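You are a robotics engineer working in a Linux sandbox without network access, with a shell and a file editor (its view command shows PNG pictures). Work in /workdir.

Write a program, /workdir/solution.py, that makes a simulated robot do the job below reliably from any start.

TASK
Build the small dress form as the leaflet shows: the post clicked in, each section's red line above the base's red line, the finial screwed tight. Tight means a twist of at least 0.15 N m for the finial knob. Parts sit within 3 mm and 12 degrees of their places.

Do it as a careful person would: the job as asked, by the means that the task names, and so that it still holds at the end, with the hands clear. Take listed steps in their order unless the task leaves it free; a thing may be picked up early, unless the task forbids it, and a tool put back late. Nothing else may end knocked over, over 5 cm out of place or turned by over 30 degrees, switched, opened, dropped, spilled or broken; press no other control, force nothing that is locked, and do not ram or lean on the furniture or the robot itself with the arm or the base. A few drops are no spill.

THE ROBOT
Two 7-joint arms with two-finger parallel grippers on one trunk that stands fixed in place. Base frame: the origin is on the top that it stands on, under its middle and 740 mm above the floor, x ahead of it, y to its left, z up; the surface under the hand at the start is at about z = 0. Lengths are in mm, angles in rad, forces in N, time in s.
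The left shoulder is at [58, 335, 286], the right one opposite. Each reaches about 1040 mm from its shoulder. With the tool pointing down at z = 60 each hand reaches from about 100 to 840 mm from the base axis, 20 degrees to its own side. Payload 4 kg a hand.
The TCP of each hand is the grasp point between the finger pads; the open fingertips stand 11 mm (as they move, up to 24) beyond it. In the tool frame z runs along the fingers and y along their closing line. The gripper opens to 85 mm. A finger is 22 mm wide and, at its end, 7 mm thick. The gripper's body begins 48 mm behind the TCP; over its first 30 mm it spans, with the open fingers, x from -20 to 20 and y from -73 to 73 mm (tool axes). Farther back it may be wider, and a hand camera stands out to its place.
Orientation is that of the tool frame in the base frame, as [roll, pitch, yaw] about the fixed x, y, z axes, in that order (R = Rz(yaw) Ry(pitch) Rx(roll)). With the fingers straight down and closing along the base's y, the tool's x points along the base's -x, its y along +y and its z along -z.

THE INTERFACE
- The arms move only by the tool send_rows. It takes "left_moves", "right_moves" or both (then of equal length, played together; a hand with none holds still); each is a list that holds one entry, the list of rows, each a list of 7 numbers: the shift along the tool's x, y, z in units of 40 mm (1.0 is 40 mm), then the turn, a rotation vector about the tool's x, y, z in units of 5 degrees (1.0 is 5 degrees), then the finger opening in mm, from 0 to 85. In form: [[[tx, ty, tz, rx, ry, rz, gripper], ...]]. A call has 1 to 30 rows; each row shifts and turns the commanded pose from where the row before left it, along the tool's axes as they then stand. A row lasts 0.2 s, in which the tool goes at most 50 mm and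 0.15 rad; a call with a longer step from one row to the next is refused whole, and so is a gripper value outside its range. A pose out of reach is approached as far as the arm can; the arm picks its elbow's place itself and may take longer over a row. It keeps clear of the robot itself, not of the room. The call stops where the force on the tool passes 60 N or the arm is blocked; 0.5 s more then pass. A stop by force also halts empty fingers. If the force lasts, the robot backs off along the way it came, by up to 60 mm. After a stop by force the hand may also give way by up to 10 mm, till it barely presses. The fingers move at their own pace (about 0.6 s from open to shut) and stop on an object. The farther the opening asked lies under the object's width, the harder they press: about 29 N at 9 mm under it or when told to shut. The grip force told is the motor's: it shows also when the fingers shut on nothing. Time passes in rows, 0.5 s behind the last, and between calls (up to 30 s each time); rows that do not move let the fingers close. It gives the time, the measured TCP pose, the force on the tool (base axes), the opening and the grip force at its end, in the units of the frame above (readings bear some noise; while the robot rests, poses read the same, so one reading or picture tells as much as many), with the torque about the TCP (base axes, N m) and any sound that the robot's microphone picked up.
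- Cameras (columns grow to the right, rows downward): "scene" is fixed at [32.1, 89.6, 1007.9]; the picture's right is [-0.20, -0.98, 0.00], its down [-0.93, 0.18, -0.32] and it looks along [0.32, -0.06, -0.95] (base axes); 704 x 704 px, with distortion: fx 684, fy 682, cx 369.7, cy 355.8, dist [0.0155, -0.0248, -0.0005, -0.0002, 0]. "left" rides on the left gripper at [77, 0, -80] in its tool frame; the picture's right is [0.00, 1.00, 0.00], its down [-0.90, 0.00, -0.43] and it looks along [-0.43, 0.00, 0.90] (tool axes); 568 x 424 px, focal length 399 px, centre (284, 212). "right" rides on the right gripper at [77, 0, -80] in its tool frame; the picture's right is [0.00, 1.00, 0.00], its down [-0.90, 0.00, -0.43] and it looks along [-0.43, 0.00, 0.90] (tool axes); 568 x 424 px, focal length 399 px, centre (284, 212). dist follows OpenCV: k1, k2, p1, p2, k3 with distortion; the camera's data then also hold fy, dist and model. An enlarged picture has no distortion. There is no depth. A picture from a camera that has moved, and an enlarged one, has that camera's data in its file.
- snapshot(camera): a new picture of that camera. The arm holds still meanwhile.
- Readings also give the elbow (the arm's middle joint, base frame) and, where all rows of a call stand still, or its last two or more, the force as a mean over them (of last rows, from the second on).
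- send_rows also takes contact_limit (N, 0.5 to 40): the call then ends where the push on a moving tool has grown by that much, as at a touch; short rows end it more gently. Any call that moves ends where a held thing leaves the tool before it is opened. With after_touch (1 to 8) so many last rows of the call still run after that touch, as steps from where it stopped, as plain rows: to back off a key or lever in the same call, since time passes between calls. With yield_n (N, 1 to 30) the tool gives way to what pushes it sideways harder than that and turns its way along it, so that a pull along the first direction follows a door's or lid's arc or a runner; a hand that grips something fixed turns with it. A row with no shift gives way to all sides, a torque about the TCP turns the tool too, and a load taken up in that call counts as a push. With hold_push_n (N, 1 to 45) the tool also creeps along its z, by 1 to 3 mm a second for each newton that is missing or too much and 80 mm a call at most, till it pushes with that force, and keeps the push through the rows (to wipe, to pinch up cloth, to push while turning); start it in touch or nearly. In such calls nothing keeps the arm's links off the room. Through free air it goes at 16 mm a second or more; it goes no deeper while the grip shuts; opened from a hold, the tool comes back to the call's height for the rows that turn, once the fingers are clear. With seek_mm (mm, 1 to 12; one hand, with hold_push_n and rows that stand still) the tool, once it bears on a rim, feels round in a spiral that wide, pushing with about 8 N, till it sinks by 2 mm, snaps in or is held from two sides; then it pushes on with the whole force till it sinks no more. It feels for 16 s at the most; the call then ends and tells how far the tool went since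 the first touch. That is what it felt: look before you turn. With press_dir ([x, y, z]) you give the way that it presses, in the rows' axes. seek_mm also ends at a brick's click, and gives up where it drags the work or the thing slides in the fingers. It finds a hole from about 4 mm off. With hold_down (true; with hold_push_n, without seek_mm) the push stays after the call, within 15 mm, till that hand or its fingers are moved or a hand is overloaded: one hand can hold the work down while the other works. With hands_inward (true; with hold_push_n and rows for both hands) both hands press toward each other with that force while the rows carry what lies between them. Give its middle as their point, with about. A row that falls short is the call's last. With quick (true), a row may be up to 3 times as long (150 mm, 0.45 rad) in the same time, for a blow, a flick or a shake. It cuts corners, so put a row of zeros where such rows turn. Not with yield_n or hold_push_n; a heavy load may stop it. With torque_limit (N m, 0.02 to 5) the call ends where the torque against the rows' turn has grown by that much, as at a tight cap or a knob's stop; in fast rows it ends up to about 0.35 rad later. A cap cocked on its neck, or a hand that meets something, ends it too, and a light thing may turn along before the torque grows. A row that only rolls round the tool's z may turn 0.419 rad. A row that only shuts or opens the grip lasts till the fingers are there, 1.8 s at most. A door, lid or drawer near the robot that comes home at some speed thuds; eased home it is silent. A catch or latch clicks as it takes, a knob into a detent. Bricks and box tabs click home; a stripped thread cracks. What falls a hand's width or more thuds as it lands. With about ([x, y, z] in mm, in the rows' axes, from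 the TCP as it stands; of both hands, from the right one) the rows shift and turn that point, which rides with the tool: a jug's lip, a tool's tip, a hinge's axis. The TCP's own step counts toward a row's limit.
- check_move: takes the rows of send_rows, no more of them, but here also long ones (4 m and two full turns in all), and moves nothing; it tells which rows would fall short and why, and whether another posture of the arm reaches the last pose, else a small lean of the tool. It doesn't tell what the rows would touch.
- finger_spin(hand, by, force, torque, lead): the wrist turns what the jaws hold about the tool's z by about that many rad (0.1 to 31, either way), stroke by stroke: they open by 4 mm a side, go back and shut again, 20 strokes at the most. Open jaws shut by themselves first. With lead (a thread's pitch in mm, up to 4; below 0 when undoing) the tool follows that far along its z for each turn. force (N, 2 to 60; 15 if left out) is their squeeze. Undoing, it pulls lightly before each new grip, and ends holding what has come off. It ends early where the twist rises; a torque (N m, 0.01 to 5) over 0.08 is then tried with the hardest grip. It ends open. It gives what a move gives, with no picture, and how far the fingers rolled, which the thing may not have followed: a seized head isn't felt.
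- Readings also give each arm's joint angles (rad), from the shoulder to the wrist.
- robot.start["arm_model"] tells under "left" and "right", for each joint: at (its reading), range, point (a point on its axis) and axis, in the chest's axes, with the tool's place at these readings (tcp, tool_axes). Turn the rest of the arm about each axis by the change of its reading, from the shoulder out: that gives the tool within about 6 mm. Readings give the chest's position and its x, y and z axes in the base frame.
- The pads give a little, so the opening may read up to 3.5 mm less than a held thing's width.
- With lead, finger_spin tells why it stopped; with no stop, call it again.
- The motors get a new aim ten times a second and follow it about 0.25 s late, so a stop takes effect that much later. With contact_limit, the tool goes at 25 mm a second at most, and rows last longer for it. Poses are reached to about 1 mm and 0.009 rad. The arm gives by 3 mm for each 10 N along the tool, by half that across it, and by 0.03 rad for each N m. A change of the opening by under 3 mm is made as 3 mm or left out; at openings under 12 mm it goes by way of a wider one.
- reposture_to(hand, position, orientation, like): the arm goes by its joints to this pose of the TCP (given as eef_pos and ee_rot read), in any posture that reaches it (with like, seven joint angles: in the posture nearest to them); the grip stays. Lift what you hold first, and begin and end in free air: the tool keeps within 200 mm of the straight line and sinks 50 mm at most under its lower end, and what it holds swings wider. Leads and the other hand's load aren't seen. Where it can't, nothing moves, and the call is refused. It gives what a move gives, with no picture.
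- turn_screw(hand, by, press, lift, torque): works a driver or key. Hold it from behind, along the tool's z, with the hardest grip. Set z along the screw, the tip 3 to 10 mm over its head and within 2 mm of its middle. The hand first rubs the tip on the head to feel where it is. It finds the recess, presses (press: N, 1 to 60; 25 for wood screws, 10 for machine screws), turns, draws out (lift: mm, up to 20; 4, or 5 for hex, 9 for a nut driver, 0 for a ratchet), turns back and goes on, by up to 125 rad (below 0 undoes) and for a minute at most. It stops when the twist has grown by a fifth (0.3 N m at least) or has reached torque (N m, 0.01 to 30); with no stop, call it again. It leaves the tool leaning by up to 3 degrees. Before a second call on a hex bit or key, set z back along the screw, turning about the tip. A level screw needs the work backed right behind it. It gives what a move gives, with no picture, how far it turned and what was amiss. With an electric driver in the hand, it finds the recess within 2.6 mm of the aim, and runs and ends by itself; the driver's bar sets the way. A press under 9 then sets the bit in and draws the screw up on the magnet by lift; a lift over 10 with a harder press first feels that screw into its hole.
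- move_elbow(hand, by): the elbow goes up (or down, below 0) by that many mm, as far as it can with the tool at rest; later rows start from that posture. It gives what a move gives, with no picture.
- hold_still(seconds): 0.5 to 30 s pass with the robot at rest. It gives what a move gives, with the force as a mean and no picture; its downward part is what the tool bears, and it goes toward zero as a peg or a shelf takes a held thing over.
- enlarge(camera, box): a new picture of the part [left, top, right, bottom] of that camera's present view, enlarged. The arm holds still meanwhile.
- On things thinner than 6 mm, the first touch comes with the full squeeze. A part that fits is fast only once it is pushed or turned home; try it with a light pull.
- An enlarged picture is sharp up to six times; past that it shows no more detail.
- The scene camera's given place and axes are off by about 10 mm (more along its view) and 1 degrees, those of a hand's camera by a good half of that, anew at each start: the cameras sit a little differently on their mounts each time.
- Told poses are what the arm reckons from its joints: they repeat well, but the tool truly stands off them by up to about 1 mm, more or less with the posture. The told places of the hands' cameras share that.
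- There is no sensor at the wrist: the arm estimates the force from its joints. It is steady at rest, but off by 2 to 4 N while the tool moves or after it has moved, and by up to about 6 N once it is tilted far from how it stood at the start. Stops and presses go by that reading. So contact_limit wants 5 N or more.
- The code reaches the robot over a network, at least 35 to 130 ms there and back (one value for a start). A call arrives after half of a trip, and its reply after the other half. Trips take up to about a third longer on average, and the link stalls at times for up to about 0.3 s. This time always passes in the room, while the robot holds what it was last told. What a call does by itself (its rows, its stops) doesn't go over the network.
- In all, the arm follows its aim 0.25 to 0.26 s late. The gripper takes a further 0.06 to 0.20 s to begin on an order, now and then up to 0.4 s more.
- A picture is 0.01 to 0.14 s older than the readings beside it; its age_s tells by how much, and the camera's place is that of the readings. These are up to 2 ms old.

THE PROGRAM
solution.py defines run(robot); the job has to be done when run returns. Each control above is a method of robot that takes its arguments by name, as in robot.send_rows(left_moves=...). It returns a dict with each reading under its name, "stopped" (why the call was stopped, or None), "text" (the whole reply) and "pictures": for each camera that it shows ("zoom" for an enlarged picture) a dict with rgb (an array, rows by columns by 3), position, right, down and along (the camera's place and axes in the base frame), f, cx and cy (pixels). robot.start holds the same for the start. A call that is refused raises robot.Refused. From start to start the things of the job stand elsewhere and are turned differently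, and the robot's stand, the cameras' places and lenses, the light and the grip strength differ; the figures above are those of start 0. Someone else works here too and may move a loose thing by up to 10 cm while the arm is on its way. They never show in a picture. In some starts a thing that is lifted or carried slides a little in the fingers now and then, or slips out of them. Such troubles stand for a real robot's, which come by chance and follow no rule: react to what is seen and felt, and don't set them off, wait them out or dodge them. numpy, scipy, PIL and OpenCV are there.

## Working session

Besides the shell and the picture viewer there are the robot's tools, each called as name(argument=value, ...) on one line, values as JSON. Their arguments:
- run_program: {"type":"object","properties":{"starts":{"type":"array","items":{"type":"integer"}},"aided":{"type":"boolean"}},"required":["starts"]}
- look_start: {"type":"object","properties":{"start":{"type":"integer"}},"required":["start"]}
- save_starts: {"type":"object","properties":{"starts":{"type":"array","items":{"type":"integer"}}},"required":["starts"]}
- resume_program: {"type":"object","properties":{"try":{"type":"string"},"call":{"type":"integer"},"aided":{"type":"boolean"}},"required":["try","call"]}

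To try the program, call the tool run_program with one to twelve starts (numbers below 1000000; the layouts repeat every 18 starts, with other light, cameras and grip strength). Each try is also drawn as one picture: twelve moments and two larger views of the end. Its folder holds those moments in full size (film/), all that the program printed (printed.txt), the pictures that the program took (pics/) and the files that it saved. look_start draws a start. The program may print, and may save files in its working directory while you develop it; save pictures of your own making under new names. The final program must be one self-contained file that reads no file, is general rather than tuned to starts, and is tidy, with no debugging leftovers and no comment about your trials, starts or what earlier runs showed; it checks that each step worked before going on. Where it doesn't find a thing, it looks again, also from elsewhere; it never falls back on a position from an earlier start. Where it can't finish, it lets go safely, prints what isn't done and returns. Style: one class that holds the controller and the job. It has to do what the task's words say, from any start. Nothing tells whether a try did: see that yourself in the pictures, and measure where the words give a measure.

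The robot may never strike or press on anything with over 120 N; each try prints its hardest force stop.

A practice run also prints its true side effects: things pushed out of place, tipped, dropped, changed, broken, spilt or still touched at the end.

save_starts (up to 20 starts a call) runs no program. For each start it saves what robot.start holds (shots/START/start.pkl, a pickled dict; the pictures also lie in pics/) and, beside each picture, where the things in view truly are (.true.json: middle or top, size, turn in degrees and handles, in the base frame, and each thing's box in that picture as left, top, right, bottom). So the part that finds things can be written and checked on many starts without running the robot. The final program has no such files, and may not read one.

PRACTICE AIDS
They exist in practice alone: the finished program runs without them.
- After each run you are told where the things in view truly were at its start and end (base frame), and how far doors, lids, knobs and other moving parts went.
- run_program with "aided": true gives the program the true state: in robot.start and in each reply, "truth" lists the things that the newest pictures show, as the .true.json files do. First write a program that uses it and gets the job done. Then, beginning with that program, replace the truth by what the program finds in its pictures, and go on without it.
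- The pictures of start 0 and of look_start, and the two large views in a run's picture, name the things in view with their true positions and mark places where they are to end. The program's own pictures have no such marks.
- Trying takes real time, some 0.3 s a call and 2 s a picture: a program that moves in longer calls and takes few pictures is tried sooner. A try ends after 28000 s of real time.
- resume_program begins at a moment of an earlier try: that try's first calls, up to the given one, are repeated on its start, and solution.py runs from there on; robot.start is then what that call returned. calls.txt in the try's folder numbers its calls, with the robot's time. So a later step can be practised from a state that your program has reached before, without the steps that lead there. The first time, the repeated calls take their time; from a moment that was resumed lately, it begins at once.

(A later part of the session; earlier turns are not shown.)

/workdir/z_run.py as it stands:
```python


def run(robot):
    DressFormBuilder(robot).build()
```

```bash
cd /workdir; cat a_geo.py b_vis.py c_arm.py d_look.py e_job.py z_run.py > v/final.py; wc -l v/final.py; sed -n 1,420p v/final.py
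```

```text
1690 v/final.py
"""Builds the small dress form: the post, four sections, the neck disc and the finial.

The parts are found by fitting models of their shapes to the hand cameras' pictures. One hand carries a part, by way of
the table where it needs a new grip, while the other hand's camera lines it up with the post. Poses are 4 x 4 matrices
in the base frame, in mm; a part's own frame stands on its foot, with z up the post and the red line toward -y.
"""
import contextlib
import functools
import itertools
from types import SimpleNamespace

import cv2
import numpy as np
from numpy.linalg import inv, norm
from scipy import ndimage
from scipy.optimize import least_squares
from scipy.sparse.csgraph import dijkstra
from scipy.spatial import cKDTree
from scipy.spatial.transform import Rotation

HANDS = ("left", "right")
SIDE = {"left": 1, "right": -1}
OTHER = {"left": "right", "right": "left"}
UP = np.array([0.0, 0.0, 1.0])
# A hand's camera in its tool frame.
LENS = np.array([[0.0, -0.90275, -0.43018, 76.9],
                 [1.0, 0.0, 0.0, 0.0],
                 [0.0, -0.43018, 0.90275, -80.6],
                 [0.0, 0.0, 0.0, 1.0]])
# Kinds of edge, and materials.
ANY, DARK, RED = range(3)
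TABLE, WOOD, LINEN, CORK, WALNUT, BRASS, SCARLET, BLACK, STEEL, PAPER, BLUE, UNSEEN = range(12)
# Each material's redness, blueness and brightness against the table's (as logarithms), then their spreads.
PALETTE = np.array([(0.000, 0.00, 0.00, 0.020, 0.030, 0.40), (0.172, -0.21, 0.20, 0.018, 0.040, 0.30),
                    (0.160, -0.10, 0.00, 0.016, 0.035, 0.45), (0.250, -0.20, 0.12, 0.020, 0.028, 0.25),
                    (0.340, -0.14, -0.50, 0.045, 0.075, 0.28), (0.000, -0.80, -0.15, 0.150, 0.220, 0.45),
                    (0.950, 0.00, -0.50, 0.250, 0.090, 0.35), (0.185, 0.06, -0.75, 0.030, 0.045, 0.25),
                    (0.187, 0.02, 0.15, 0.020, 0.040, 0.28), (0.177, 0.05, 0.72, 0.020, 0.035, 0.18),
                    (0.127, 0.24, -0.10, 0.025, 0.050, 0.50)])
SPOKES = 72


class Unfinished(Exception):
    """The job cannot go on."""


class Mishap(Exception):
    """A step went wrong and has to be tried anew."""


# Geometry

def unit(vector):
    return vector / np.maximum(norm(vector, axis=-1, keepdims=True), 1e-9)


def turn(vector):
    return Rotation.from_rotvec(vector).as_matrix()


def frame(rotation=np.eye(3), at=(0, 0, 0)):
    pose = np.eye(4)
    pose[:3, :3], pose[:3, 3] = rotation, at
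    return pose


def spun(degrees, axis=UP):
    return frame(turn(np.radians(degrees) * np.asarray(axis)))


def lift(height):
    return frame(at=UP * height)


def twist(vector):
    return frame(turn(vector[3:]), vector[:3])


def untwist(pose):
    return np.concatenate([pose[:3, 3], Rotation.from_matrix(pose[:3, :3]).as_rotvec()])


def carry(poses, points):
    return np.asarray(points, float) @ np.swapaxes(poses[..., :3, :3], -1, -2) + (
        poses[..., None, :3, 3] if poses.ndim > 2 else poses[:3, 3])


def leaning(yaw, lean=0.0, at=(0, 0, 0)):
    """Tool pose with the camera toward `yaw`; a positive lean raises the camera over the fingers."""
    return frame(at=at) @ spun(yaw) @ spun(180, (1, 0, 0)) @ spun(lean, (0, 1, 0))


def leverage(tools, points, axes):
    """How each joint shifts the tool (in units of 400 mm) and turns it."""
    return np.concatenate([np.cross(axes, tools[:, None, :3, 3] - points) / 400, axes], 2)


def unwound(q):
    """Of the two sets of shoulder angles that give each posture, the one that is not wound round the back."""
    both = (np.array([q, q * [1, -1, 1, 1, 1, 1, 1] + [np.pi, 0, np.pi, 0, 0, 0, 0]]) + np.pi) % (2 * np.pi) - np.pi
    faults = 2 * (np.abs(both[..., 0] - both[..., 2]) > np.pi) + (both[..., 1] < -0.2)
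    return both[faults.argmin(0), np.arange(len(q))]


def tip_reach(width):
    return np.interp(width, [0, 14, 30, 50, 70, 85], [24, 24, 23.3, 21, 16.5, 11])


# Models of the parts, the hand and the robot's stand

def path(points, kind):
    """Marks along a line on a surface; seen from outside, the dark or red side is on its left."""
    marks = []
    for start, end in zip(points, points[1:]):
        count = int(np.clip(norm(end - start) / 2, 1, 5) + norm(end - start) / 6)
        places = start + np.outer((np.arange(count) + 0.5) / count, end - start)
        marks.append(np.column_stack([places, np.tile([*unit(end - start), kind], (count, 1))]))
    return np.vstack(marks)


def slot(a, b, z):
    return path(np.array([(a, b, z), (-a, b, z), (-a, -b, z), (a, -b, z), (a, b, z)])[::1 if z else -1], DARK)


def bore(radius, z):
    angles = np.linspace(0, 2 * np.pi, 25)[::1 if z else -1]
    return path(np.column_stack([radius * np.cos(angles), radius * np.sin(angles), 0 * angles + z]), DARK)


def wedge(spread, *stations):
    """Both borders of the red line, which runs along -y through the stations (radius, z)."""
    left, right = (np.array([(side * r * spread, -r, z) for r, z in stations]) for side in (-1, 1))
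    return np.vstack([path(left, RED), path(right[::-1], RED)])


def girth(profile, angles):
    """Radii of rows (z, half length, half depth behind, half depth in front, squareness, bulge of the breast)."""
    _, a, back, front, power, bulge = profile.T[..., None]
    radii = (np.abs(np.cos(angles) / a) ** power
             + np.abs(np.sin(angles) / np.where(angles > np.pi, front, back)) ** power) ** (-1 / power)
    radii += bulge * np.exp(-((np.abs(angles - 1.5 * np.pi) - 0.55) / 0.35) ** 2)
    return radii, np.dstack([radii * np.cos(angles), radii * np.sin(angles), radii * 0 + profile[:, :1]])


def thinned(points, pitch):
    return np.unique(np.round(points / pitch), axis=0, return_index=True)[1]


def loft(profile, paint, rings=(), marks=()):
    """A body from rows as in `girth`, or (z, radius) where it is round; `paint` gives the material at x, y, z."""
    profile = np.array([(*row, 0)[:6] if len(row) > 2 else (row[0], *[row[1]] * 3, 2, 0) for row in profile], float)
    radii, loops = girth(profile, np.linspace(0, 2 * np.pi, SPOKES + 1))
    levels = profile[:, 0] + 1e-6 * np.arange(len(profile))

    def around(loop):
        return np.vstack([loop[1:], loop[1]]) - np.vstack([loop[-2], loop[:-1]])

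    points, normals, marks = [], [], list(marks)
    hull = [loops[0] * [1e-3, 1e-3, 1], *loops, loops[-1] * [1e-3, 1e-3, 1]]
    for low, high in zip(hull, hull[1:]):
        for share in np.linspace(0, 1, 2 + int(norm(high[0] - low[0]) / 3)):
            points.append(low + share * (high - low))
            normals.append(unit(np.cross(around(points[-1]), high - low)))
    for level, kind, way in rings:
        marks.append(path(np.apply_along_axis(lambda line: np.interp(level, levels, line), 0, loops)[::way], kind))
    keep = thinned(np.vstack(points), min(4, radii.max() / 6))
    skin, outward, marks = np.vstack(points)[keep], np.vstack(normals)[keep], np.vstack(marks)
    marks = np.hstack([marks, outward[cKDTree(skin).query(marks[:, :3])[1]]])
    middle = UP * skin[:, 2].mean()
    return SimpleNamespace(points=np.array(points), normals=np.array(normals), marks=marks, levels=levels, radii=radii,
                           height=profile[-1, 0], middle=middle, span=norm(skin - middle, axis=1).max(), skin=skin,
                           outward=outward, paint=paint(*skin.T) + np.zeros(len(skin), int))


def section(tape, tape_width, *rows):
    """A foam section: linen sides with seams, tape and the red line, and cork ends round a slot."""
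    profile = np.array([(*row, 0)[:6] for row in rows])
    top, (_, a, back, front, power, _) = profile[-1, 0], profile.T[..., None]

    def meridian(degrees):
        x, y = (np.sign(v) * abs(v) ** (2 / power) for v in (np.cos(np.radians(degrees)), np.sin(np.radians(degrees))))
        return girth(profile, np.arctan2(y * np.where(y < 0, front, back), x * a) % (2 * np.pi))[1][:, 0]

    def paint(x, y, z):
        areas = [(abs(x) < 7.5) & (abs(y) < 4.5), abs(x) < -0.15 * y, z % top < 0.01]
        return np.select(areas, [BLACK, SCARLET, CORK], LINEN)

    bands = [(266.4, 273.6, RED), (0, 3.8, DARK), (176.2, 180, DARK)]
    bands += [(seam - 1.8, seam + 1.8, DARK) for seam in (60, 120, 240, 300)]
    marks = [path(line, kind) for low, high, kind in bands for line in (meridian(high), meridian(low)[::-1])]
    x, y, _ = meridian(273.6)[-1]
    marks += [slot(7.5, 4.5, top), slot(7.5, 4.5, 0), wedge(-x / y, (4.5, top), (-y, top))]
    rings = [(top, ANY, 1), (0, ANY, 1), (tape - tape_width / 2, DARK, 2), (tape + tape_width / 2, DARK, -2)]
    return loft(profile, paint, rings, marks)


BAR = (6.8, 3.85, 3.85, 12)
SHAPES = {
    "base": loft([(1.2, 73.8), (10, 75), (12.7, 73.4), (28, 22)],
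                 lambda x, y, z: np.where(abs(x) < -0.07 * y, SCARLET, BLACK),
                 (), [slot(7.15, 4.15, 28), wedge(0.0695, (4.15, 28), (22, 28), (73.4, 12.7))]),
    "post": loft([(0, *BAR), (34, *BAR), (34, 8.1), (40.2, 14), (43.8, 14), (43.8, *BAR), (223.2, *BAR),
                  (223.2, 2.9), (243, 2.9), (244, 2.1)], lambda x, y, z: np.where(abs(z - 39) < 5, BRASS, STEEL),
                 [(z, ANY, 1) for z in (0, 43.7, 223.1)]),
    "hip": section(17.6, 2.0, (0, 42.5, 26.9, 24.8, 2.36), (7.5, 43.7, 28.3, 25.7, 2.36), (15, 44.1, 29, 26, 2.36),
                   (22.5, 43.9, 28.9, 26, 2.36), (30, 42.8, 28, 25.8, 2.36), (37.5, 41, 26.3, 25.2, 2.36),
                   (45, 38.3, 24.4, 24.4, 2.36)),
    "waist": section(23.0, 2.0, (0, 38.4, 24.5, 24.6, 2.36), (7.5, 36.2, 22.8, 24, 2.36), (15, 33.3, 21.2, 23, 2.36),
                     (22.5, 31.6, 20.3, 22.5, 2.36), (30, 31.7, 20.4, 22.7, 2.36), (37.5, 32.6, 20.9, 23.3, 2.36),
                     (45, 33.4, 21.5, 24.2, 2.36)),
    "bust": section(22.6, 1.9, (0, 33.5, 21.6, 24.3, 2.38), (7, 35.3, 22.5, 26, 2.38, 0.3),
                    (14, 36.7, 23.1, 27.7, 2.38, 1.2), (21, 37.9, 23.5, 29, 2.38, 2.4), (28, 38.8, 24, 28.8, 2.38, 2),
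                    (35, 39.2, 24.3, 27, 2.38, 0.6), (42, 39.4, 24.5, 25.2, 2.38)),
    "shoulder": section(38.8, 1.0, (0, 39.6, 24.6, 25.4, 2.38), (6, 42.9, 24, 23.9, 2.34), (12, 46, 22.1, 21, 2.31),
                        (18, 45.4, 19.6, 17.6, 2.26), (24, 35.1, 17.3, 15.5, 2.21), (30, 20.4, 15.6, 14.1, 2.17),
                        (35, 15.4, 14.4, 12.7, 2.13), (40, 14.2, 13.2, 12.6, 2.09), (48, 13.3, 12.9, 12.4, 2.04)),
    "disc": loft([(0, 15), (1, 16), (9, 16), (10, 15)], lambda x, y, z: WALNUT, (), [bore(3.5, 10), bore(3.5, 0)]),
    "finial": loft([(0, 10.9), (3.1, 10.9), (4.9, 8.95), (12.2, 8.95), (15.3, 13.35), (26.8, 13.1), (34, 3.9)],
                   lambda x, y, z: np.where(z < 12.3, BRASS, WALNUT), [(0, ANY, 1), (12.2, ANY, 1)], [bore(2.6, 0)]),
    "finger": loft([(-60, 10, 16, 2, 8), (-12, 10, 10, 2, 8), (0, 10, 4, 2, 8)], lambda x, y, z: BLACK, [(0, ANY, 1)]),
}
SECTIONS = ("hip", "waist", "bust", "shoulder")
ORDER = ("post", *SECTIONS, "disc", "finial")
KINDS = (("base",), ("post",), SECTIONS, ("disc", "finial"))
ROUND = np.array([spun(angle) for angle in range(0, 360, 15)])
SYMMETRY = {"post": ROUND[::12], "disc": ROUND, "finial": ROUND, **{name: ROUND[:1] for name in SECTIONS}}


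@functools.cache
def hand_balls(width):
    """The hand as balls (x, y, z, radius with margin) in the tool frame; the pads come first."""
    half, tip = width / 2, tip_reach(width)
    balls = [(x, side * (half + 4), tip - z, 4) for side in (-1, 1) for x in (-7.5, 0, 7.5) for z in range(4, 38, 8)]
    for side, x, share in itertools.product((-1, 1), (-10, 10), np.linspace(0, 1, 4)):
        for ys, zs, radius in (((half + 20, 62), (tip - 46, -75), 13), ((half + 12, 8), (tip - 40, -60), 12)):
            balls.append((x, side * np.interp(share, (0, 1), ys), np.interp(share, (0, 1), zs), radius))
    balls += [(0, y, -85, 27) for y in (-18, 18)] + [(0, 0, z, 42) for z in (-115, -150)]
    balls += [(-47, y, z, 17) for y in (-9, 9) for z in (-96, -114)] + [(85, 0, -105, 28), (58, 0, -128, 24)]
    balls += [(62, y, -156, 30) for y in (-32, 0, 32)] + [(0, 0, z, 56) for z in range(-190, -320, -30)]
    return np.array(balls, float)


def part_balls(name):
    skin = SHAPES[name].skin
    return np.pad(skin[thinned(skin, 14.0)], ((0, 0), (0, 1)), constant_values=4.0)


def ball_points(balls):
    index = np.arange(60) + 0.5
    z = index / 30 - 1
    spread = np.column_stack([np.sqrt(1 - z * z) * np.cos(2.4 * index), np.sqrt(1 - z * z) * np.sin(2.4 * index), z])
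    return (balls[:, None, :3] + balls[:, None, 3:] * spread).reshape(-1, 3)


def sheet_points(corner, along, across, pitch):
    lines = [np.linspace(0, 1, int(norm(side) / pitch) + 1)[:, None] * side for side in (along, across)]
    return (corner + lines[0][:, None] + lines[1]).reshape(-1, 3)


STAND = ball_points(np.vstack([np.linspace((-19, 0, 110, 22), (-190, 0, 950, 22), 40),
                               np.linspace((-40, 0, 105, 25), (50, 0, 105, 25), 5),
                               np.linspace((0, 0, 0, 55), (0, 0, 60, 50), 3),
                               *(np.linspace((60, y, 0, 55), (60, y, 290, 50), 10) for y in (-330, 330))]))
# Postures from which to start solving for an arm's joints.
SEEDS = np.array([(0.5 + swivel, 0.5, swivel, 1.8, roll, pitch, 0)
                  for swivel in (-1.2, 0, 1.2) for roll in (-1, 1) for pitch in (-1, 1)])
# The map of the table: its corner, the size of a cell and the number of cells.
GRID = np.array([-100.0, -900.0])
CELL = 2.0
GRID_SHAPE = (500, 900)
# Heights: a parts board, the floor and rim of the base's socket, the post's collar and its stud.
BOARD = 9.0
SOCKET_FLOOR = 10.0
SOCKET_RIM = 28.0
COLLAR = 43.8
STUD = 20.8
# How far a hand stands off a grip, a part hovers over the form, and the jaws ease off foam.
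BACK_OFF = 70.0
HOVER = 20.0
EASE = 0.5


def grip_ways(name):
    """Ways to hold a part, each as the tool's pose at the place of contact, how far back the TCP stands, and a cost."""
    if name == "post":
        leans = (-75, -65, -55, -45, -35, 55, 65, 75, 85)
        return [(leaning(yaw, lean, UP * z), depth,
                 0.6 * (lean > 0) + 0.5 * (z > 100) + abs(abs(lean) - 45) / 40 + depth / 3 - 4)
                for yaw in (0, 90) for z in (80, 160) for lean in leans for depth in (13, 22)]
    if name == "finial":
        return [(leaning(0, 0, UP * 21), 7, 0), (leaning(0, 180, UP * 21), 15, 1)] + [
            (leaning(0, lean, UP * 21) @ frame(at=(-offset * np.sin(np.radians(2 * lean)), 0, 0)), depth,
             abs(abs(lean) % 90 - 45) / 30 + 3 - offset)
            for lean in (-135, -125, -65, -55, -45, -35, 35, 45, 55, 65, 90, 115, 135)
            for offset, depth in ((3, 15.3), (0, 18.5))]
    if name == "disc":
        return ([(leaning(0, 0, UP * 5), 21, 0)] + [(leaning(0, lean, UP * 5), 18, 3) for lean in (-55, 55)]
                + [(leaning(0, lean, UP * 8.5) @ frame(at=(6.5 * np.sign(lean), 0, 0)), 18.6, abs(lean) / 30)
                   for lean in (-50, -35, -20, 20, 35, 50)])
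    height = SHAPES[name].height
    flip = lift(height) @ spun(180, (0, 1, 0))
    ways = [(spun(yaw) @ leaning(0, lean, (-np.sign(lean) * offset, 0, 29)), 0, abs(lean) / 100 + offset / 15)
            for yaw in (0, 180) for lean in (0, -20, 20, -30, -38, -45, 45, 52, 60, 70)
            for offset in (0, 8, 16) if lean or not offset]
    ways += [(leaning(yaw, lean, UP * 29), 8, 1.5) for yaw in (0, 180) for lean in (0, -25, 25)]
    flipped = [(flip @ spun(yaw) @ leaning(0, lean, (-np.sign(lean) * offset, 0, 29)), depth, 1) for yaw in (0, 180)
               for lean, offset, depth in ((0, 0, 0), (0, 0, 8), (-30, 8, 6), (30, 8, 6), (-45, 8, 0), (45, 8, 0))]
    flank = UP * 16 * (name != "shoulder")
    by_the_ends = [(lift(height / 2) @ spun(roll, (1, 0, 0)) @ leaning(yaw, lean, flank), 18, 1)
                   for roll in (-90, 90) for yaw in (0, 180) for lean in (-25, 0, 25)]
    if name == "shoulder":
        return (flipped + by_the_ends + [(leaning(yaw, 0, UP * 42), 18, 0) for yaw in range(0, 360, 30)]
                + [(leaning(yaw, lean, UP * 44), 20, 2) for yaw in (90, 270) for lean in (-75, -60, -45, 45, 60, 75)])
    lengthwise = [(side @ leaning(yaw, lean, UP * (height - 6)), 13 if name == "hip" else 8, 3)
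                  for side in (np.eye(4), flip) for yaw in (90, 270) for lean in (-20, 0, 20)]
    return ways + flipped + lengthwise + by_the_ends


@functools.cache
def grips(name, spare):
    """The ways in which the hand fits round a part, centred on what lies between its pads, opened by `spare` more."""
    shape, found = SHAPES[name], []
    tree = cKDTree(shape.skin)
    for contact, depth, cost in grip_ways(name):
        x, y, z = carry(inv(contact @ lift(-depth)), shape.points.reshape(-1, 3)).T
        width = 50
        for _ in range(2):
            between = y[(np.abs(x) < 11) & (z > -16) & (z < min(21.5, tip_reach(width) + 1))]
            width = np.ptp(between)
        pose, balls = contact @ frame(at=(0, between.min() + width / 2, -depth)), hand_balls(round(width))[30:]
        if width < 81.5 and (tree.query(carry(pose, balls[:, :3]))[0] > balls[:, 3] - 2).all():
            found.append(SimpleNamespace(pose=pose, width=width, gape=min(85, width + spare), cost=cost))
    return found


# Finding the parts in pictures

def inside(shape, points, margin=-0.2):
    row = np.interp(points[..., 2], shape.levels, np.arange(len(shape.levels)))
    spoke = np.arctan2(points[..., 1], points[..., 0]) % (2 * np.pi) * SPOKES / (2 * np.pi)
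    radius = ndimage.map_coordinates(shape.radii, [row, spoke], order=1, mode="nearest")
    return ((np.hypot(points[..., 0], points[..., 1]) < radius + margin)
            & (points[..., 2] > shape.levels[0] - margin / 2) & (points[..., 2] < shape.height + margin / 2))


def shift(name, pose, other):
    """How far apart two poses of a part put any bit of it."""
    skin = SHAPES[name].skin
    return norm(carry(pose, skin) - carry(other, skin), axis=1).max()


def outline(shape, eye, covers):
    """The edges that show from `eye` past the covers: their points, their normals across the sight, and their kinds."""
    facing = ((eye - shape.points) * shape.normals).sum(-1)
    rim = []
    for a, b in ((np.s_[:-1], np.s_[1:]), (np.s_[:, :-1], np.s_[:, 1:])):
        flips = facing[a] * facing[b] < 0
        share = (facing[a][flips] / (facing[a][flips] - facing[b][flips]))[:, None]
        rim.append(np.hstack([v[a][flips] * (1 - share) + v[b][flips] * share for v in (shape.points, shape.normals)]))
    rim, marks = np.vstack(rim), shape.marks
    rim = rim[np.hypot(rim[:, 0], rim[:, 1]) > 0.5]
    marks = marks[(marks[:, 6] == ANY) | ((unit(eye - marks[:, :3]) * marks[:, 7:]).sum(1) > 0.3)]
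    points = np.vstack([marks[:, :3], rim[:, :3]])
    sight = unit(eye - points)
    across = unit(np.vstack([np.cross(marks[:, 3:6], sight[:len(marks)]), rim[:, 3:]]))
    kinds = np.concatenate([marks[:, 6], np.full(len(rim), ANY)]).astype(int)
    keep = np.unique(np.round(points / 1.2) @ [1, 1e3, 1e6], return_index=True)[1]
    keep = keep[~inside(shape, points[keep, None] + sight[keep, None] * np.geomspace(0.8, 90, 16)[:, None]).any(1)]
    for name, pose in covers:
        lines = points[keep, None] + sight[keep, None] * np.arange(0, 250, 5.0)[:, None]
        keep = keep[~inside(SHAPES[name], carry(inv(pose), lines), 1.5).any(1)]
    return points[keep], across[keep], kinds[keep]


def pixels(shot, local):
    return shot.centre + shot.f * local[..., :2] / local[..., 2:]


def unmasked(shot):
    """Where the picture is not hidden by the hand's own fingers."""
    mask = np.ones(shot.rgb.shape[:2], np.uint8)
    half, tip = shot.width / 2, tip_reach(shot.width)
    for box in (((-12, 12), (half - 0.5, half + 15), (tip - 45, tip + 1.5)),
                ((-20, 20), (half - 1, half + 35), (-60, tip - 38))):
        for side in (-1, 1):
            corners = carry(inv(shot.camera) @ shot.tool, np.array(list(itertools.product(*box))) * [1, side, 1])
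            cv2.fillConvexPoly(mask, cv2.convexHull(pixels(shot, corners).round().astype(np.int32)), 0)
    return mask


def tones(shot, blur):
    """Brightness, redness and yellowness of a picture."""
    if blur not in shot.cache:
        rgb = shot.rgb.astype(np.float32)
        rgb *= 110 / np.percentile(rgb[::4, ::4].mean(2), 70)
        total = rgb.sum(2) + 30
        planes = [np.log(total + 30), 3 * (rgb[..., 0] - rgb[..., 1]) / total, 3 * (rgb[..., 1] - rgb[..., 2]) / total]
        shot.cache[blur] = cv2.GaussianBlur(np.dstack(planes).astype(np.float32), (0, 0), blur)
    return shot.cache[blur]


def match(shape, pose, shot, reach, covers):
    """For each edge point of the shape: how far across it (mm) the picture's edges lie, and how clear they are."""
    to_camera = inv(shot.camera) @ pose
    points, across, kinds = outline(shape, inv(to_camera)[:3, 3], covers)
    local = carry(to_camera, points)
    uv = pixels(shot, local)
    seen = (local[:, 2] > 20) & (ndimage.map_coordinates(unmasked(shot), uv.T[::-1], order=0) > 0)
    if seen.sum() < 10 + 0.15 * len(seen):
        return None
    points, across, kinds, local, uv = (values[seen] for values in (points, across, kinds, local, uv))
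    normal = (across @ to_camera[:3, :3].T)[:, :2]
    flat, scale = unit(normal), shot.f / local[:, 2] / norm(normal, axis=1)
    step = max(0.5, round(reach * np.median(scale) / 6) / 2)
    offsets = np.arange(-14, 15) * step
    where = (uv[:, None] + flat[:, None] * offsets[:, None]).astype(np.float32)
    along = (flat[:, None, ::-1] * [2, -2] * max(step, 1)).astype(np.float32)
    line = np.mean([cv2.remap(tones(shot, max(1.0, 0.8 * step)), where + k * along, None, cv2.INTER_LINEAR,
                              borderMode=cv2.BORDER_REPLICATE) for k in (-1, 0, 1)], 0)
    slope = (line[:, 2:] - line[:, :-2]) * max(1, 1 / step)
```

```bash
cd /workdir; sed -n 420,800p v/final.py
```

```text
    slope = (line[:, 2:] - line[:, :-2]) * max(1, 1 / step)
    answer = np.choose(kinds[:, None], [norm(slope * [0.6, 2, 2], axis=2), slope[..., 0] * 0.6, -slope[..., 1]])
    before, here, after = answer[:, :-2], np.maximum(answer[:, 1:-1], 0), answer[:, 2:]
    peak = (here > before) & (here >= after)
    fine = np.where(peak, (before - after) / (2 * np.minimum(before + after - 2 * here, -1e-9)), 0)
    clear = peak * here ** 2 / (here ** 2 + 0.06 ** 2) * np.sqrt(here / answer.max(1, keepdims=True).clip(1e-6))
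    jacobian = np.hstack([across, np.cross(points - shape.middle, across)])
    return jacobian, (offsets[2:-2] + fine * step) / scale[:, None], clear


def fit(name, pose, shots, slack, reaches, covers=(), leeway=0.5):
    """Moves a part onto the pictures' edges. `slack` is the doubt in mm and degrees.

    The score, from 0 to 1, is the share of its edges that are found within about `leeway` mm.
    """
    shape, middle = SHAPES[name], frame(at=SHAPES[name].middle)
    start, stiff = pose, 1 / (np.array(slack, float) * np.repeat([1, np.pi / 180], 3)) ** 2
    stiff[5] *= 1e8 if name in ("disc", "finial") else 1
    for reach in reaches:
        found = [m for m in (match(shape, pose, shot, reach, covers) for shot in shots) if m]
        if not found:
            return pose, 0.0
        jacobian, gaps, clear = map(np.vstack, zip(*found))
        drift, change = untwist(inv(start @ middle) @ pose @ middle), np.zeros(6)
        for width in reach * np.array([0.7, 0.5, 0.35, 0.25, 0.2, 0.2]):
            miss = gaps - (jacobian @ change)[:, None]
            like = clear * np.exp(-0.5 * (miss / width) ** 2)
            weight, miss = like.max(1), miss[np.arange(len(miss)), like.argmax(1)]
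            scaled = jacobian.T * weight / (3 * width) ** 2
            change += np.linalg.solve(scaled @ jacobian + np.diag(stiff), scaled @ miss - stiff * (drift + change))
        pose = pose @ middle @ twist(change) @ inv(middle)
    return pose, (clear * np.exp(-0.5 * ((gaps - (jacobian @ change)[:, None]) / leeway) ** 2)).max(1).mean()


def hues(rgb):
    light = np.log(cv2.GaussianBlur(rgb.astype(np.float32), (0, 0), 1.2) + 6)
    red, blue = light[..., 0] - light[..., 1], light[..., 2] - light[..., 1]
    return np.dstack([red + 0.55 * blue, blue, light[..., 1]])


def table_colour(shot):
    """The colour of the table in a wide picture, where it is the greenest of the large areas."""
    colours = hues(shot.rgb).reshape(-1, 3)
    return np.median(colours[colours[:, 0] < np.percentile(colours[:, 0], 10) + 0.05], 0)


def materials(shot, table):
    """The likeliest material at each pixel. Glare takes redness away, and where it is white it counts as paper."""
    colours, glare = hues(shot.rgb) - table, cv2.blur(shot.rgb, (3, 3)) > 249
    for brightness in (0.3, 1):
        gaps = (colours[..., None, :] - PALETTE[:, :3]) / PALETTE[:, 3:]
        gaps[glare[..., :1] & (gaps[..., 0] < 0), 0] = 0
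        labels = (np.log1p(gaps ** 2 @ [1, 1, brightness] / 6) * 4.5 + 0.4 * np.log(PALETTE[:, 3:]).sum(1)).argmin(-1)
        labels[glare[..., 1]] = PAPER
        ground = labels <= WOOD
        if ground.mean() > 0.1:
            colours[..., 2] -= np.median((colours[..., 2] - PALETTE[labels, 2])[ground])
    return cv2.medianBlur(labels.astype(np.uint8), 3)


def labels_at(shot, points):
    last = np.array(shot.labels.shape[::-1]) - 1
    uv = pixels(shot, carry(inv(shot.camera), points)).round().clip(0, last).astype(int)
    return shot.labels[uv[..., 1], uv[..., 0]]


@functools.cache
def rests(name):
    """Every way in which a part can lie, as poses with its middle at the origin, and how high that middle then is."""
    shape = SHAPES[name]
    rolls = np.array([spun(angle, (1, 0, 0)) @ frame(at=-shape.middle) for angle in range(0, 360, 2)])
    heights = -carry(rolls, shape.skin)[..., 2].min(1)
    steady = (heights == ndimage.minimum_filter1d(heights, 17, mode="wrap")) & (heights < 50)
    steady[{"base": 1, "disc": 46, "post": 91, "finial": 91}.get(name, 180):] = False
    yaws = np.array([spun(angle) for angle in range(0, 360, 4 if name == "post" else 15)])
    return (yaws @ rolls[steady, None]).reshape(-1, 4, 4), np.repeat(heights[steady], len(yaws))


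@functools.cache
def layings(name):
    """Poses in which to let go of a part on level ground, the state that each leaves it in, and how unsure that is.

    A section may also be let go at a tilt, to tip onto its foot or roll onto its side; last comes which poses are such.
    """
    (turns, heights), found = rests(name), []
    for rest in turns[heights < 1.5 * heights.min()][::90 if name == "post" else 24]:
        upright = rest[2, 2] > 0.99
        tilts = ([spun(angle, (1, 0, 0)) for angle in (-38, -30, 30, 38)] if upright else
                 [spun(angle) for angle in (-70, -55, 55, 70) if rest[2, 2] > -0.9])
        for yaw in ROUND[::24 if upright and name not in SECTIONS else 2]:
            state = found[-1][1] + 1 if found else 0
            found += [(yaw @ rest @ turned, state, 1.0 - upright, False) for turned in SYMMETRY[name]]
            found += [(yaw @ rest @ tilt, state, 9 - 2 * np.trace(tilt), True) for tilt in tilts if name in SECTIONS]
    poses, states, risks, tilted = map(np.array, zip(*found))
    poses[:, :3, 3] -= carry(poses, [SHAPES[name].middle])[:, 0]
    poses[:, 2, 3] -= carry(poses, SHAPES[name].skin)[..., 2].min(1)
    return poses, states, risks, tilted


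@functools.cache
def patches(name, count):
    """About `count` samples of a part's surface: places, normals, and what each material found there is worth."""
    shape = SHAPES[name]
    telling = shape.paint == (BRASS if name == "post" else SCARLET)
    keep = np.random.default_rng(0).random(len(shape.skin)) < count / len(shape.skin) * np.where(telling, 3, 1)
    worth = np.full((keep.sum(), UNSEEN + 1), -1.0)
    worth[:, [*set(shape.paint), PAPER, UNSEEN, *(LINEN, CORK) * (name == "base")]] = 0
    worth[np.arange(keep.sum()), shape.paint[keep]] = 1
    return shape.skin[keep], shape.outward[keep], worth * len(shape.skin) / count


def likeness(name, poses, shots, count=400):
    """For each pose: how much of the part's visible surface has the right colour less the wrong, and how much shows."""
    points, normals, worth = patches(name, count)
    gain, shown = np.zeros((2, len(poses)))
    for shot in shots:
        eyes = carry(inv(poses), [shot.camera[:3, 3]])[:, 0]
        facing = np.maximum(unit(eyes - SHAPES[name].middle) @ normals.T, 0)
        found = labels_at(shot, carry(poses, points))
        gain += (facing * worth[np.arange(len(points)), found]).sum(1)
        shown += (facing * (found != UNSEEN)).sum(1) * worth.max()
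    return gain, shown


def coloured(name, pose, shots):
    """Whether the pictures show a part's colours where it is taken to be; of the shiny post only the collar counts."""
    if name == "post":
        collar = carry(pose, SHAPES[name].skin[SHAPES[name].paint == BRASS])
        return any((labels_at(shot, collar) == BRASS).mean() > 0.3 for shot in shots)
    (gain,), (shown,) = likeness(name, pose[None], shots, 1500)
    return gain > 0.2 * shown


def rays(shot, uv, height):
    """Where the lines of sight through these pixels cross a level plane."""
    sight = np.column_stack([(uv - shot.centre) / shot.f, np.ones(len(uv))]) @ shot.camera[:3, :3].T
    return shot.camera[:3, 3] + sight * ((height - shot.camera[2, 3]) / np.minimum(sight[:, 2], -1e-3))[:, None]


def table_top(shot):
    """The part of a picture that lies within the table's edges."""
    mask = np.zeros(shot.labels.shape, np.uint8)
    bare = np.argwhere(ndimage.binary_opening(shot.labels == TABLE, np.ones((9, 9))))[:, ::-1]
    if len(bare):
        cv2.fillConvexPoly(mask, cv2.convexHull(bare.astype(np.int32)), 1)
    return ndimage.maximum_filter(mask, 15) > 0


def places(name, shot, tree, count):
    """Up to `count` places on the table that look like the part from above and that nothing in `tree` hides."""
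    shape, (turns, heights) = SHAPES[name], rests(name)
    scale = shot.f / shot.camera[2, 3]
    window, pitch, share = {"base": (2, 12, 0.3), "post": (0.7, 6, 0.5)}.get(name, (0.7, 6, 0.7))
    size, stride = int(window * shape.radii.max() * scale) + 1, int(pitch * scale) + 1
    dense = ndimage.uniform_filter(np.isin(shot.labels, shape.paint).astype(float), size)[::stride, ::stride]
    uv = np.argwhere((dense > share) & table_top(shot)[::stride, ::stride])[:, ::-1] * stride
    spots = rays(shot, uv, 20)
    keep = tree.query(np.linspace(spots, shot.camera[:3, 3], 40), distance_upper_bound=16)[0].min(0) >= 16
    uv, spots, found = uv[keep], spots[keep], []
    if keep.any():
        poses = np.repeat(turns[:, None], len(uv), 1)
        poses[..., :3, 3] += [rays(shot, uv, height + 6) for height in heights]
        gain, shown = np.array([likeness(name, row, [shot], 120) for row in poses]).transpose(1, 0, 2)
        gain = (gain * (gain > 0.3 * shown)).max(0)
        while gain.max() > 0 and len(found) < count:
            found.append(spots[gain.argmax()])
            gain[norm(spots - found[-1], axis=1) < 1.3 * shape.span] = 0
    return found


def climb(name, pose, shots):
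    """Shifts and turns a guess at a part's pose until its colours agree best with the pictures."""
    shape, rng = SHAPES[name], np.random.default_rng(0)
    tilt = 0.7 * (name != "base") / shape.span
    for size in (5, 5, 4, 3, 2.5, 2, 1.5, 1):
        steps = rng.normal(size=(80, 6)) * size * [1, 1, 1, tilt, tilt, 1 / shape.span]
        middle = frame(at=carry(pose, shape.middle))
        gain = likeness(name, np.array([middle @ twist(step) @ inv(middle) @ pose for step in steps]), shots)[0]
        pose = middle @ twist(steps[np.argsort(-gain)[:6]].mean(0)) @ inv(middle) @ pose
    return pose


def proposals(name, place, shots, turns, count):
    """Poses near a place, turned in the ways given and unlike each other, whose colours agree with the pictures."""
    grid = np.array(list(itertools.product(range(-12, 13, 4), range(-12, 13, 4), [6]))) + place * [1, 1, 0]
    poses = np.repeat(turns[:, None], len(grid), 1)
    poses[..., :3, 3] += grid - carry(turns, SHAPES[name].skin)[..., 2].min(1)[:, None, None] * UP
    tries = np.array([row[likeness(name, row, shots, 120)[0].argmax()] for row in poses])
    chosen = []
    for pose in tries[np.argsort(-likeness(name, tries, shots, 1500)[0])]:
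        if len(chosen) < count and all(np.trace(pose[:3, :3].T @ other[:3, :3]) < 2 for other in chosen):
            chosen.append(pose)
    return [climb(name, pose, shots) for pose in chosen]


def rivals(name, pose, shots):
    """Poses that are easily taken for this one."""
    if name == "base":
        turned = pose @ np.array([spun(angle) for angle in range(0, 360, 3)])
        return [turned[likeness(name, turned, shots, 6000)[0].argmax()]]
    if name == "post":
        slid = np.array([lift(up) @ pose @ way @ lift(along) for way in (np.eye(4), lift(223) @ spun(180, (1, 0, 0)))
                         for up in range(-24, 25, 4) for along in range(-40, 41, 4)])
        return slid[np.argsort(-likeness(name, slid, shots, 1500)[0])[:8]]
    return [pose @ spun(180)]


def recognise(name, place, shots, covers, tumbled):
    """The best score and pose of a part near a place: colours propose ways in which it may lie, and edges decide.

    A part that has tumbled may lean on something, so that it can be turned any way.
    """
    def settle(pose):
        swing = {"base": (2, 2, 8), "post": (8, 8, 0.3)}.get(name, (8, 8, 8))
        pose = fit(name, pose, shots, (5, 5, 5, *swing), (8, 5, 3, 2), covers)[0]
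        scores = [fit(name, pose, [shot], (2, 2, 2, 0.7, 0.7, 0.7), (2, 1.5), covers, 0.3)[1] for shot in shots]
        return np.mean([score for score in scores if score] or 0) * coloured(name, pose, shots), pose

    def better(best, poses):
        return max([best, *map(settle, poses)], key=lambda result: result[0])

    turns, count = rests(name)[0], 3
    if tumbled and name not in ("base", "post"):
        turns = [frame(rotation) for rotation in Rotation.random(900, 0).as_matrix()] @ frame(at=-SHAPES[name].middle)
        count = 6
    best = better((-1, None), proposals(name, place, shots, turns, count))
    best = better(best, rivals(name, best[1], shots))
    return better(best, [best[1] @ spun(90)] * (name == "post"))


def bedded(name, pose):
    """A pose as seen from afar, corrected so that the part rests on the table or a board if it nearly does."""
    lowest = carry(pose, SHAPES[name].skin)[:, 2].min()
    sunk = BOARD * (lowest > BOARD / 2) - lowest
    return lift(sunk * (abs(sunk) < 4 and name != "post")) @ pose



class DressFormBuilder:
    """Drives both arms, finds the parts with the hand cameras and stacks them on the base."""

    def __init__(self, robot):
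        self.robot = robot
        self.state = robot.start
        self.chest = np.array(robot.start["chest position"], float)
        self.links = {hand: {key: np.array(value, float) for key, value in robot.start["arm_model"][hand].items()}
                      for hand in HANDS}
        self.aim = {hand: self.reading(hand) for hand in HANDS}
        self.opening = {hand: 85.0 for hand in HANDS}
        self.trail = {hand: [] for hand in HANDS}
        self.mounts = {hand: np.eye(4) for hand in HANDS}
        self.chance = np.random.default_rng(0)
        self.table = {}
        self.sightings = np.zeros((2, *GRID_SHAPE))
        self.floor = np.zeros(GRID_SHAPE)
        self.room = np.zeros((0, 3))
        self.poses = {}
        self.built = []
        self.current = self.held = None
        self.last_seen = frame(at=(300, 0, 0))
        self.busy = HANDS[0]
        self.clicked = self.tight = False

    # Kinematics and clearance

    def reading(self, hand):
        rotation = Rotation.from_euler("xyz", self.state[hand + "_ee_rot"]).as_matrix()
        return frame(rotation, self.state[hand + "_eef_pos"])

    def joints(self, hand):
        return np.array(self.state[hand + "_joint angles"], float)

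    def chain(self, hand, q):
        """Tool poses, joint points and joint axes for rows of joint angles."""
        links = self.links[hand]
        rotation, shift = np.tile(np.eye(3), (len(q), 1, 1)), np.tile(self.chest, (len(q), 1))
        points, axes = np.empty((2, len(q), 7, 3))
        for i, (point, axis) in enumerate(zip(links["point"], unit(links["axis"]))):
            points[:, i], axes[:, i] = rotation @ point + shift, rotation @ axis
            angle, cross = (q[:, i] - links["at"][i])[:, None, None], np.cross(np.eye(3), axis)
            rotation = rotation @ (np.eye(3) + np.sin(angle) * cross + (1 - np.cos(angle)) * (cross @ cross))
            shift = points[:, i] - rotation @ point
        tools = np.tile(np.eye(4), (len(q), 1, 1))
        tools[:, :3, :3], tools[:, :3, 3] = rotation @ links["tool_axes"].T, rotation @ links["tcp"] + shift
        return tools, points, axes

    def solve(self, hand, q, goals, steps, afresh=False):
        """Joint angles for each goal, with the elbow high and the joints off their ends, and which of them fit."""
        low, high = self.links[hand]["range"].T
        for left in range(steps, -1, -1):
            tools, points, axes = self.chain(hand, q)
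            turns = Rotation.from_matrix(goals[:, :3, :3] @ tools[:, :3, :3].transpose(0, 2, 1)).as_rotvec()
            miss = np.hstack([(goals[:, :3, 3] - tools[:, :3, 3]) / 400, turns])
            if not left:
                return q, norm(miss, axis=1) < 0.01
            jacobian = leverage(tools, points, axes)
            ease = -0.8 * np.clip((2 * q - low - high) / (high - low), -1, 1) ** 7
            ease[:, :3] += np.cross(axes[:, :3], points[:, 3:4] - points[:, :3])[..., 2] / 1500
            ease *= afresh and left > 2
            rest = miss[..., None] - jacobian.transpose(0, 2, 1) @ ease[..., None]
            damped = jacobian.transpose(0, 2, 1) @ jacobian + 1e-3 * np.eye(6)
            move = ease + (jacobian @ np.linalg.solve(damped, rest))[..., 0]
            q = q + move / np.maximum(1, np.abs(move).max(1, keepdims=True) / 0.6)
            if afresh:
                q[:, 1::2] = np.clip(q[:, 1::2], low[1::2], high[1::2])
                q = unwound(q)

    def arm_points(self, hand):
        points, balls = self.chain(hand, self.joints(hand)[None])[1][0], hand_balls(round(self.opening[hand]))[30::2]
        links = [np.linspace((*points[i], 60), (*points[i + 2], 60), 10) for i in (1, 3)]
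        return ball_points(np.vstack([*links, np.column_stack([carry(self.aim[hand], balls[:, :3]), balls[:, 3]])]))

    def obstacles(self, hand, *skip):
        """Everything that this hand has to keep off, as a search tree; a part that is lost may be on the form."""
        poses = dict(self.poses)
        if self.held and self.held.hand != hand:
            poses[self.held.name] = self.carried()
        elif self.current and not self.held:
            poses.setdefault(self.current, self.seat(self.current))
        parts = [carry(pose, SHAPES[name].skin) for name, pose in poses.items() if name not in skip]
        return cKDTree(np.vstack([STAND, self.room, self.arm_points(OTHER[hand]), *parts]))

    def hand_gap(self, tree, tools, balls):
        """How far the balls, carried by each tool pose, stay from things; negative where they touch the ground."""
        centres = carry(tools, balls[:, :3])
        gap = np.minimum(tree.query(centres, distance_upper_bound=100)[0], 100) - balls[:, 3]
        cells = np.moveaxis((centres[..., :2] - GRID) / CELL, -1, 0)
        over = centres[..., 2] - balls[:, 3] - ndimage.map_coordinates(self.floor, cells, order=0)
        return np.where(over < 1, np.minimum(gap, over - 1), gap).min(-1)

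    def arm_gap(self, hand, tree, q):
        """How far the links stay from things and the hand from its own upper arm.

        Near a singular posture, where the arm misjudges the force on the tool, the gap counts as small too.
        """
        tools, points, axes = self.chain(hand, q)
        jacobian = leverage(tools, points, axes)
        freedom = np.sqrt(np.abs(np.linalg.eigvalsh(jacobian.transpose(0, 2, 1) @ jacobian)[:, 0]))
        shoulder, elbow, wrist = points[:, 1], points[:, 3], points[:, 5]
        upper = np.linspace(shoulder, elbow, 8, axis=1)
        links = np.hstack([upper[:, 4:], np.linspace(elbow, wrist, 6, axis=1)])
        gap = np.minimum(tree.query(links, distance_upper_bound=120)[0], links[..., 2]).min(1) - 62
        own = carry(tools, [(0, 0, 0), (0, 0, -80), (70, 0, -120), (0, 0, -190)])
        return np.min([gap, norm(own[:, :, None] - upper[:, None], axis=3).min((1, 2)) - 110, 1000 * freedom - 50], 0)

    def reach(self, hand, tree, routes, caution):
        """For each route of tool poses: what it costs to follow it from several postures, and those postures."""
        low, high = self.links[hand]["range"].T
        seeds = np.vstack([SEEDS, self.joints(hand)])
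        goals = np.repeat(routes, len(seeds), 0)
        first, fits = self.solve(hand, np.tile(seeds, (len(routes), 1)), goals[:, 0], 22, afresh=True)
        live, q, cost = np.arange(len(first)), first, np.zeros(len(first))
        for i in range(routes.shape[1]):
            if i:
                q, fits = self.solve(hand, q, goals[live, i], 5)
            margin, gap = np.minimum(q - low, high - q), self.arm_gap(hand, tree, q)
            strain = (12 * (np.maximum(0.4 - margin, 0) ** 2).sum(1) + 4 * np.maximum(0.4 - np.abs(q[:, 5]), 0)
                      + 8 * np.maximum(0.8 - np.abs(q[:, 3]), 0)
                      + np.maximum(30 - gap, 0) / 20 + np.maximum(550 - self.chain(hand, q)[1][:, 3, 2], 0) / 150)
            good = fits & (margin.min(1) > 0.05 + 0.015 * caution) & (gap > 2 * caution)
            cost[live] = np.where(good, np.maximum(cost[live], strain), np.inf)
            live, q = live[good], q[good]
            if not len(live):
                break
        cost += 0.06 * np.abs(first - self.joints(hand)).sum(1)
        return cost.reshape(len(routes), -1), first.reshape(len(routes), -1, 7)

    def rate(self, hand, tree, routes, widths, caution=0):
        """Like `reach`, for a bundle of routes per entry of `widths`; the hand has to pass clear at those widths.

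        `caution` widens the margins, by so many mm at the gripper's body.
        """
        def balls(width):
            plain = hand_balls(round(width))
            return plain + np.outer(np.clip(-plain[:, 2] / 80, 0, 2), (0, 0, 0, caution))

        dense = np.concatenate([routes[:, :, :1], *np.linspace(routes[:, :, :-1], routes[:, :, 1:], 5)[1:]], 2)
        gap = np.array([np.min([self.hand_gap(tree, tools, balls(width)) for width in some], (0, 2))
                        for tools, some in zip(dense, widths)])
        size, clear = (*gap.shape, len(SEEDS) + 1), gap > 0
        cost, q = np.full(size, np.inf), np.zeros((*size, 7))
```

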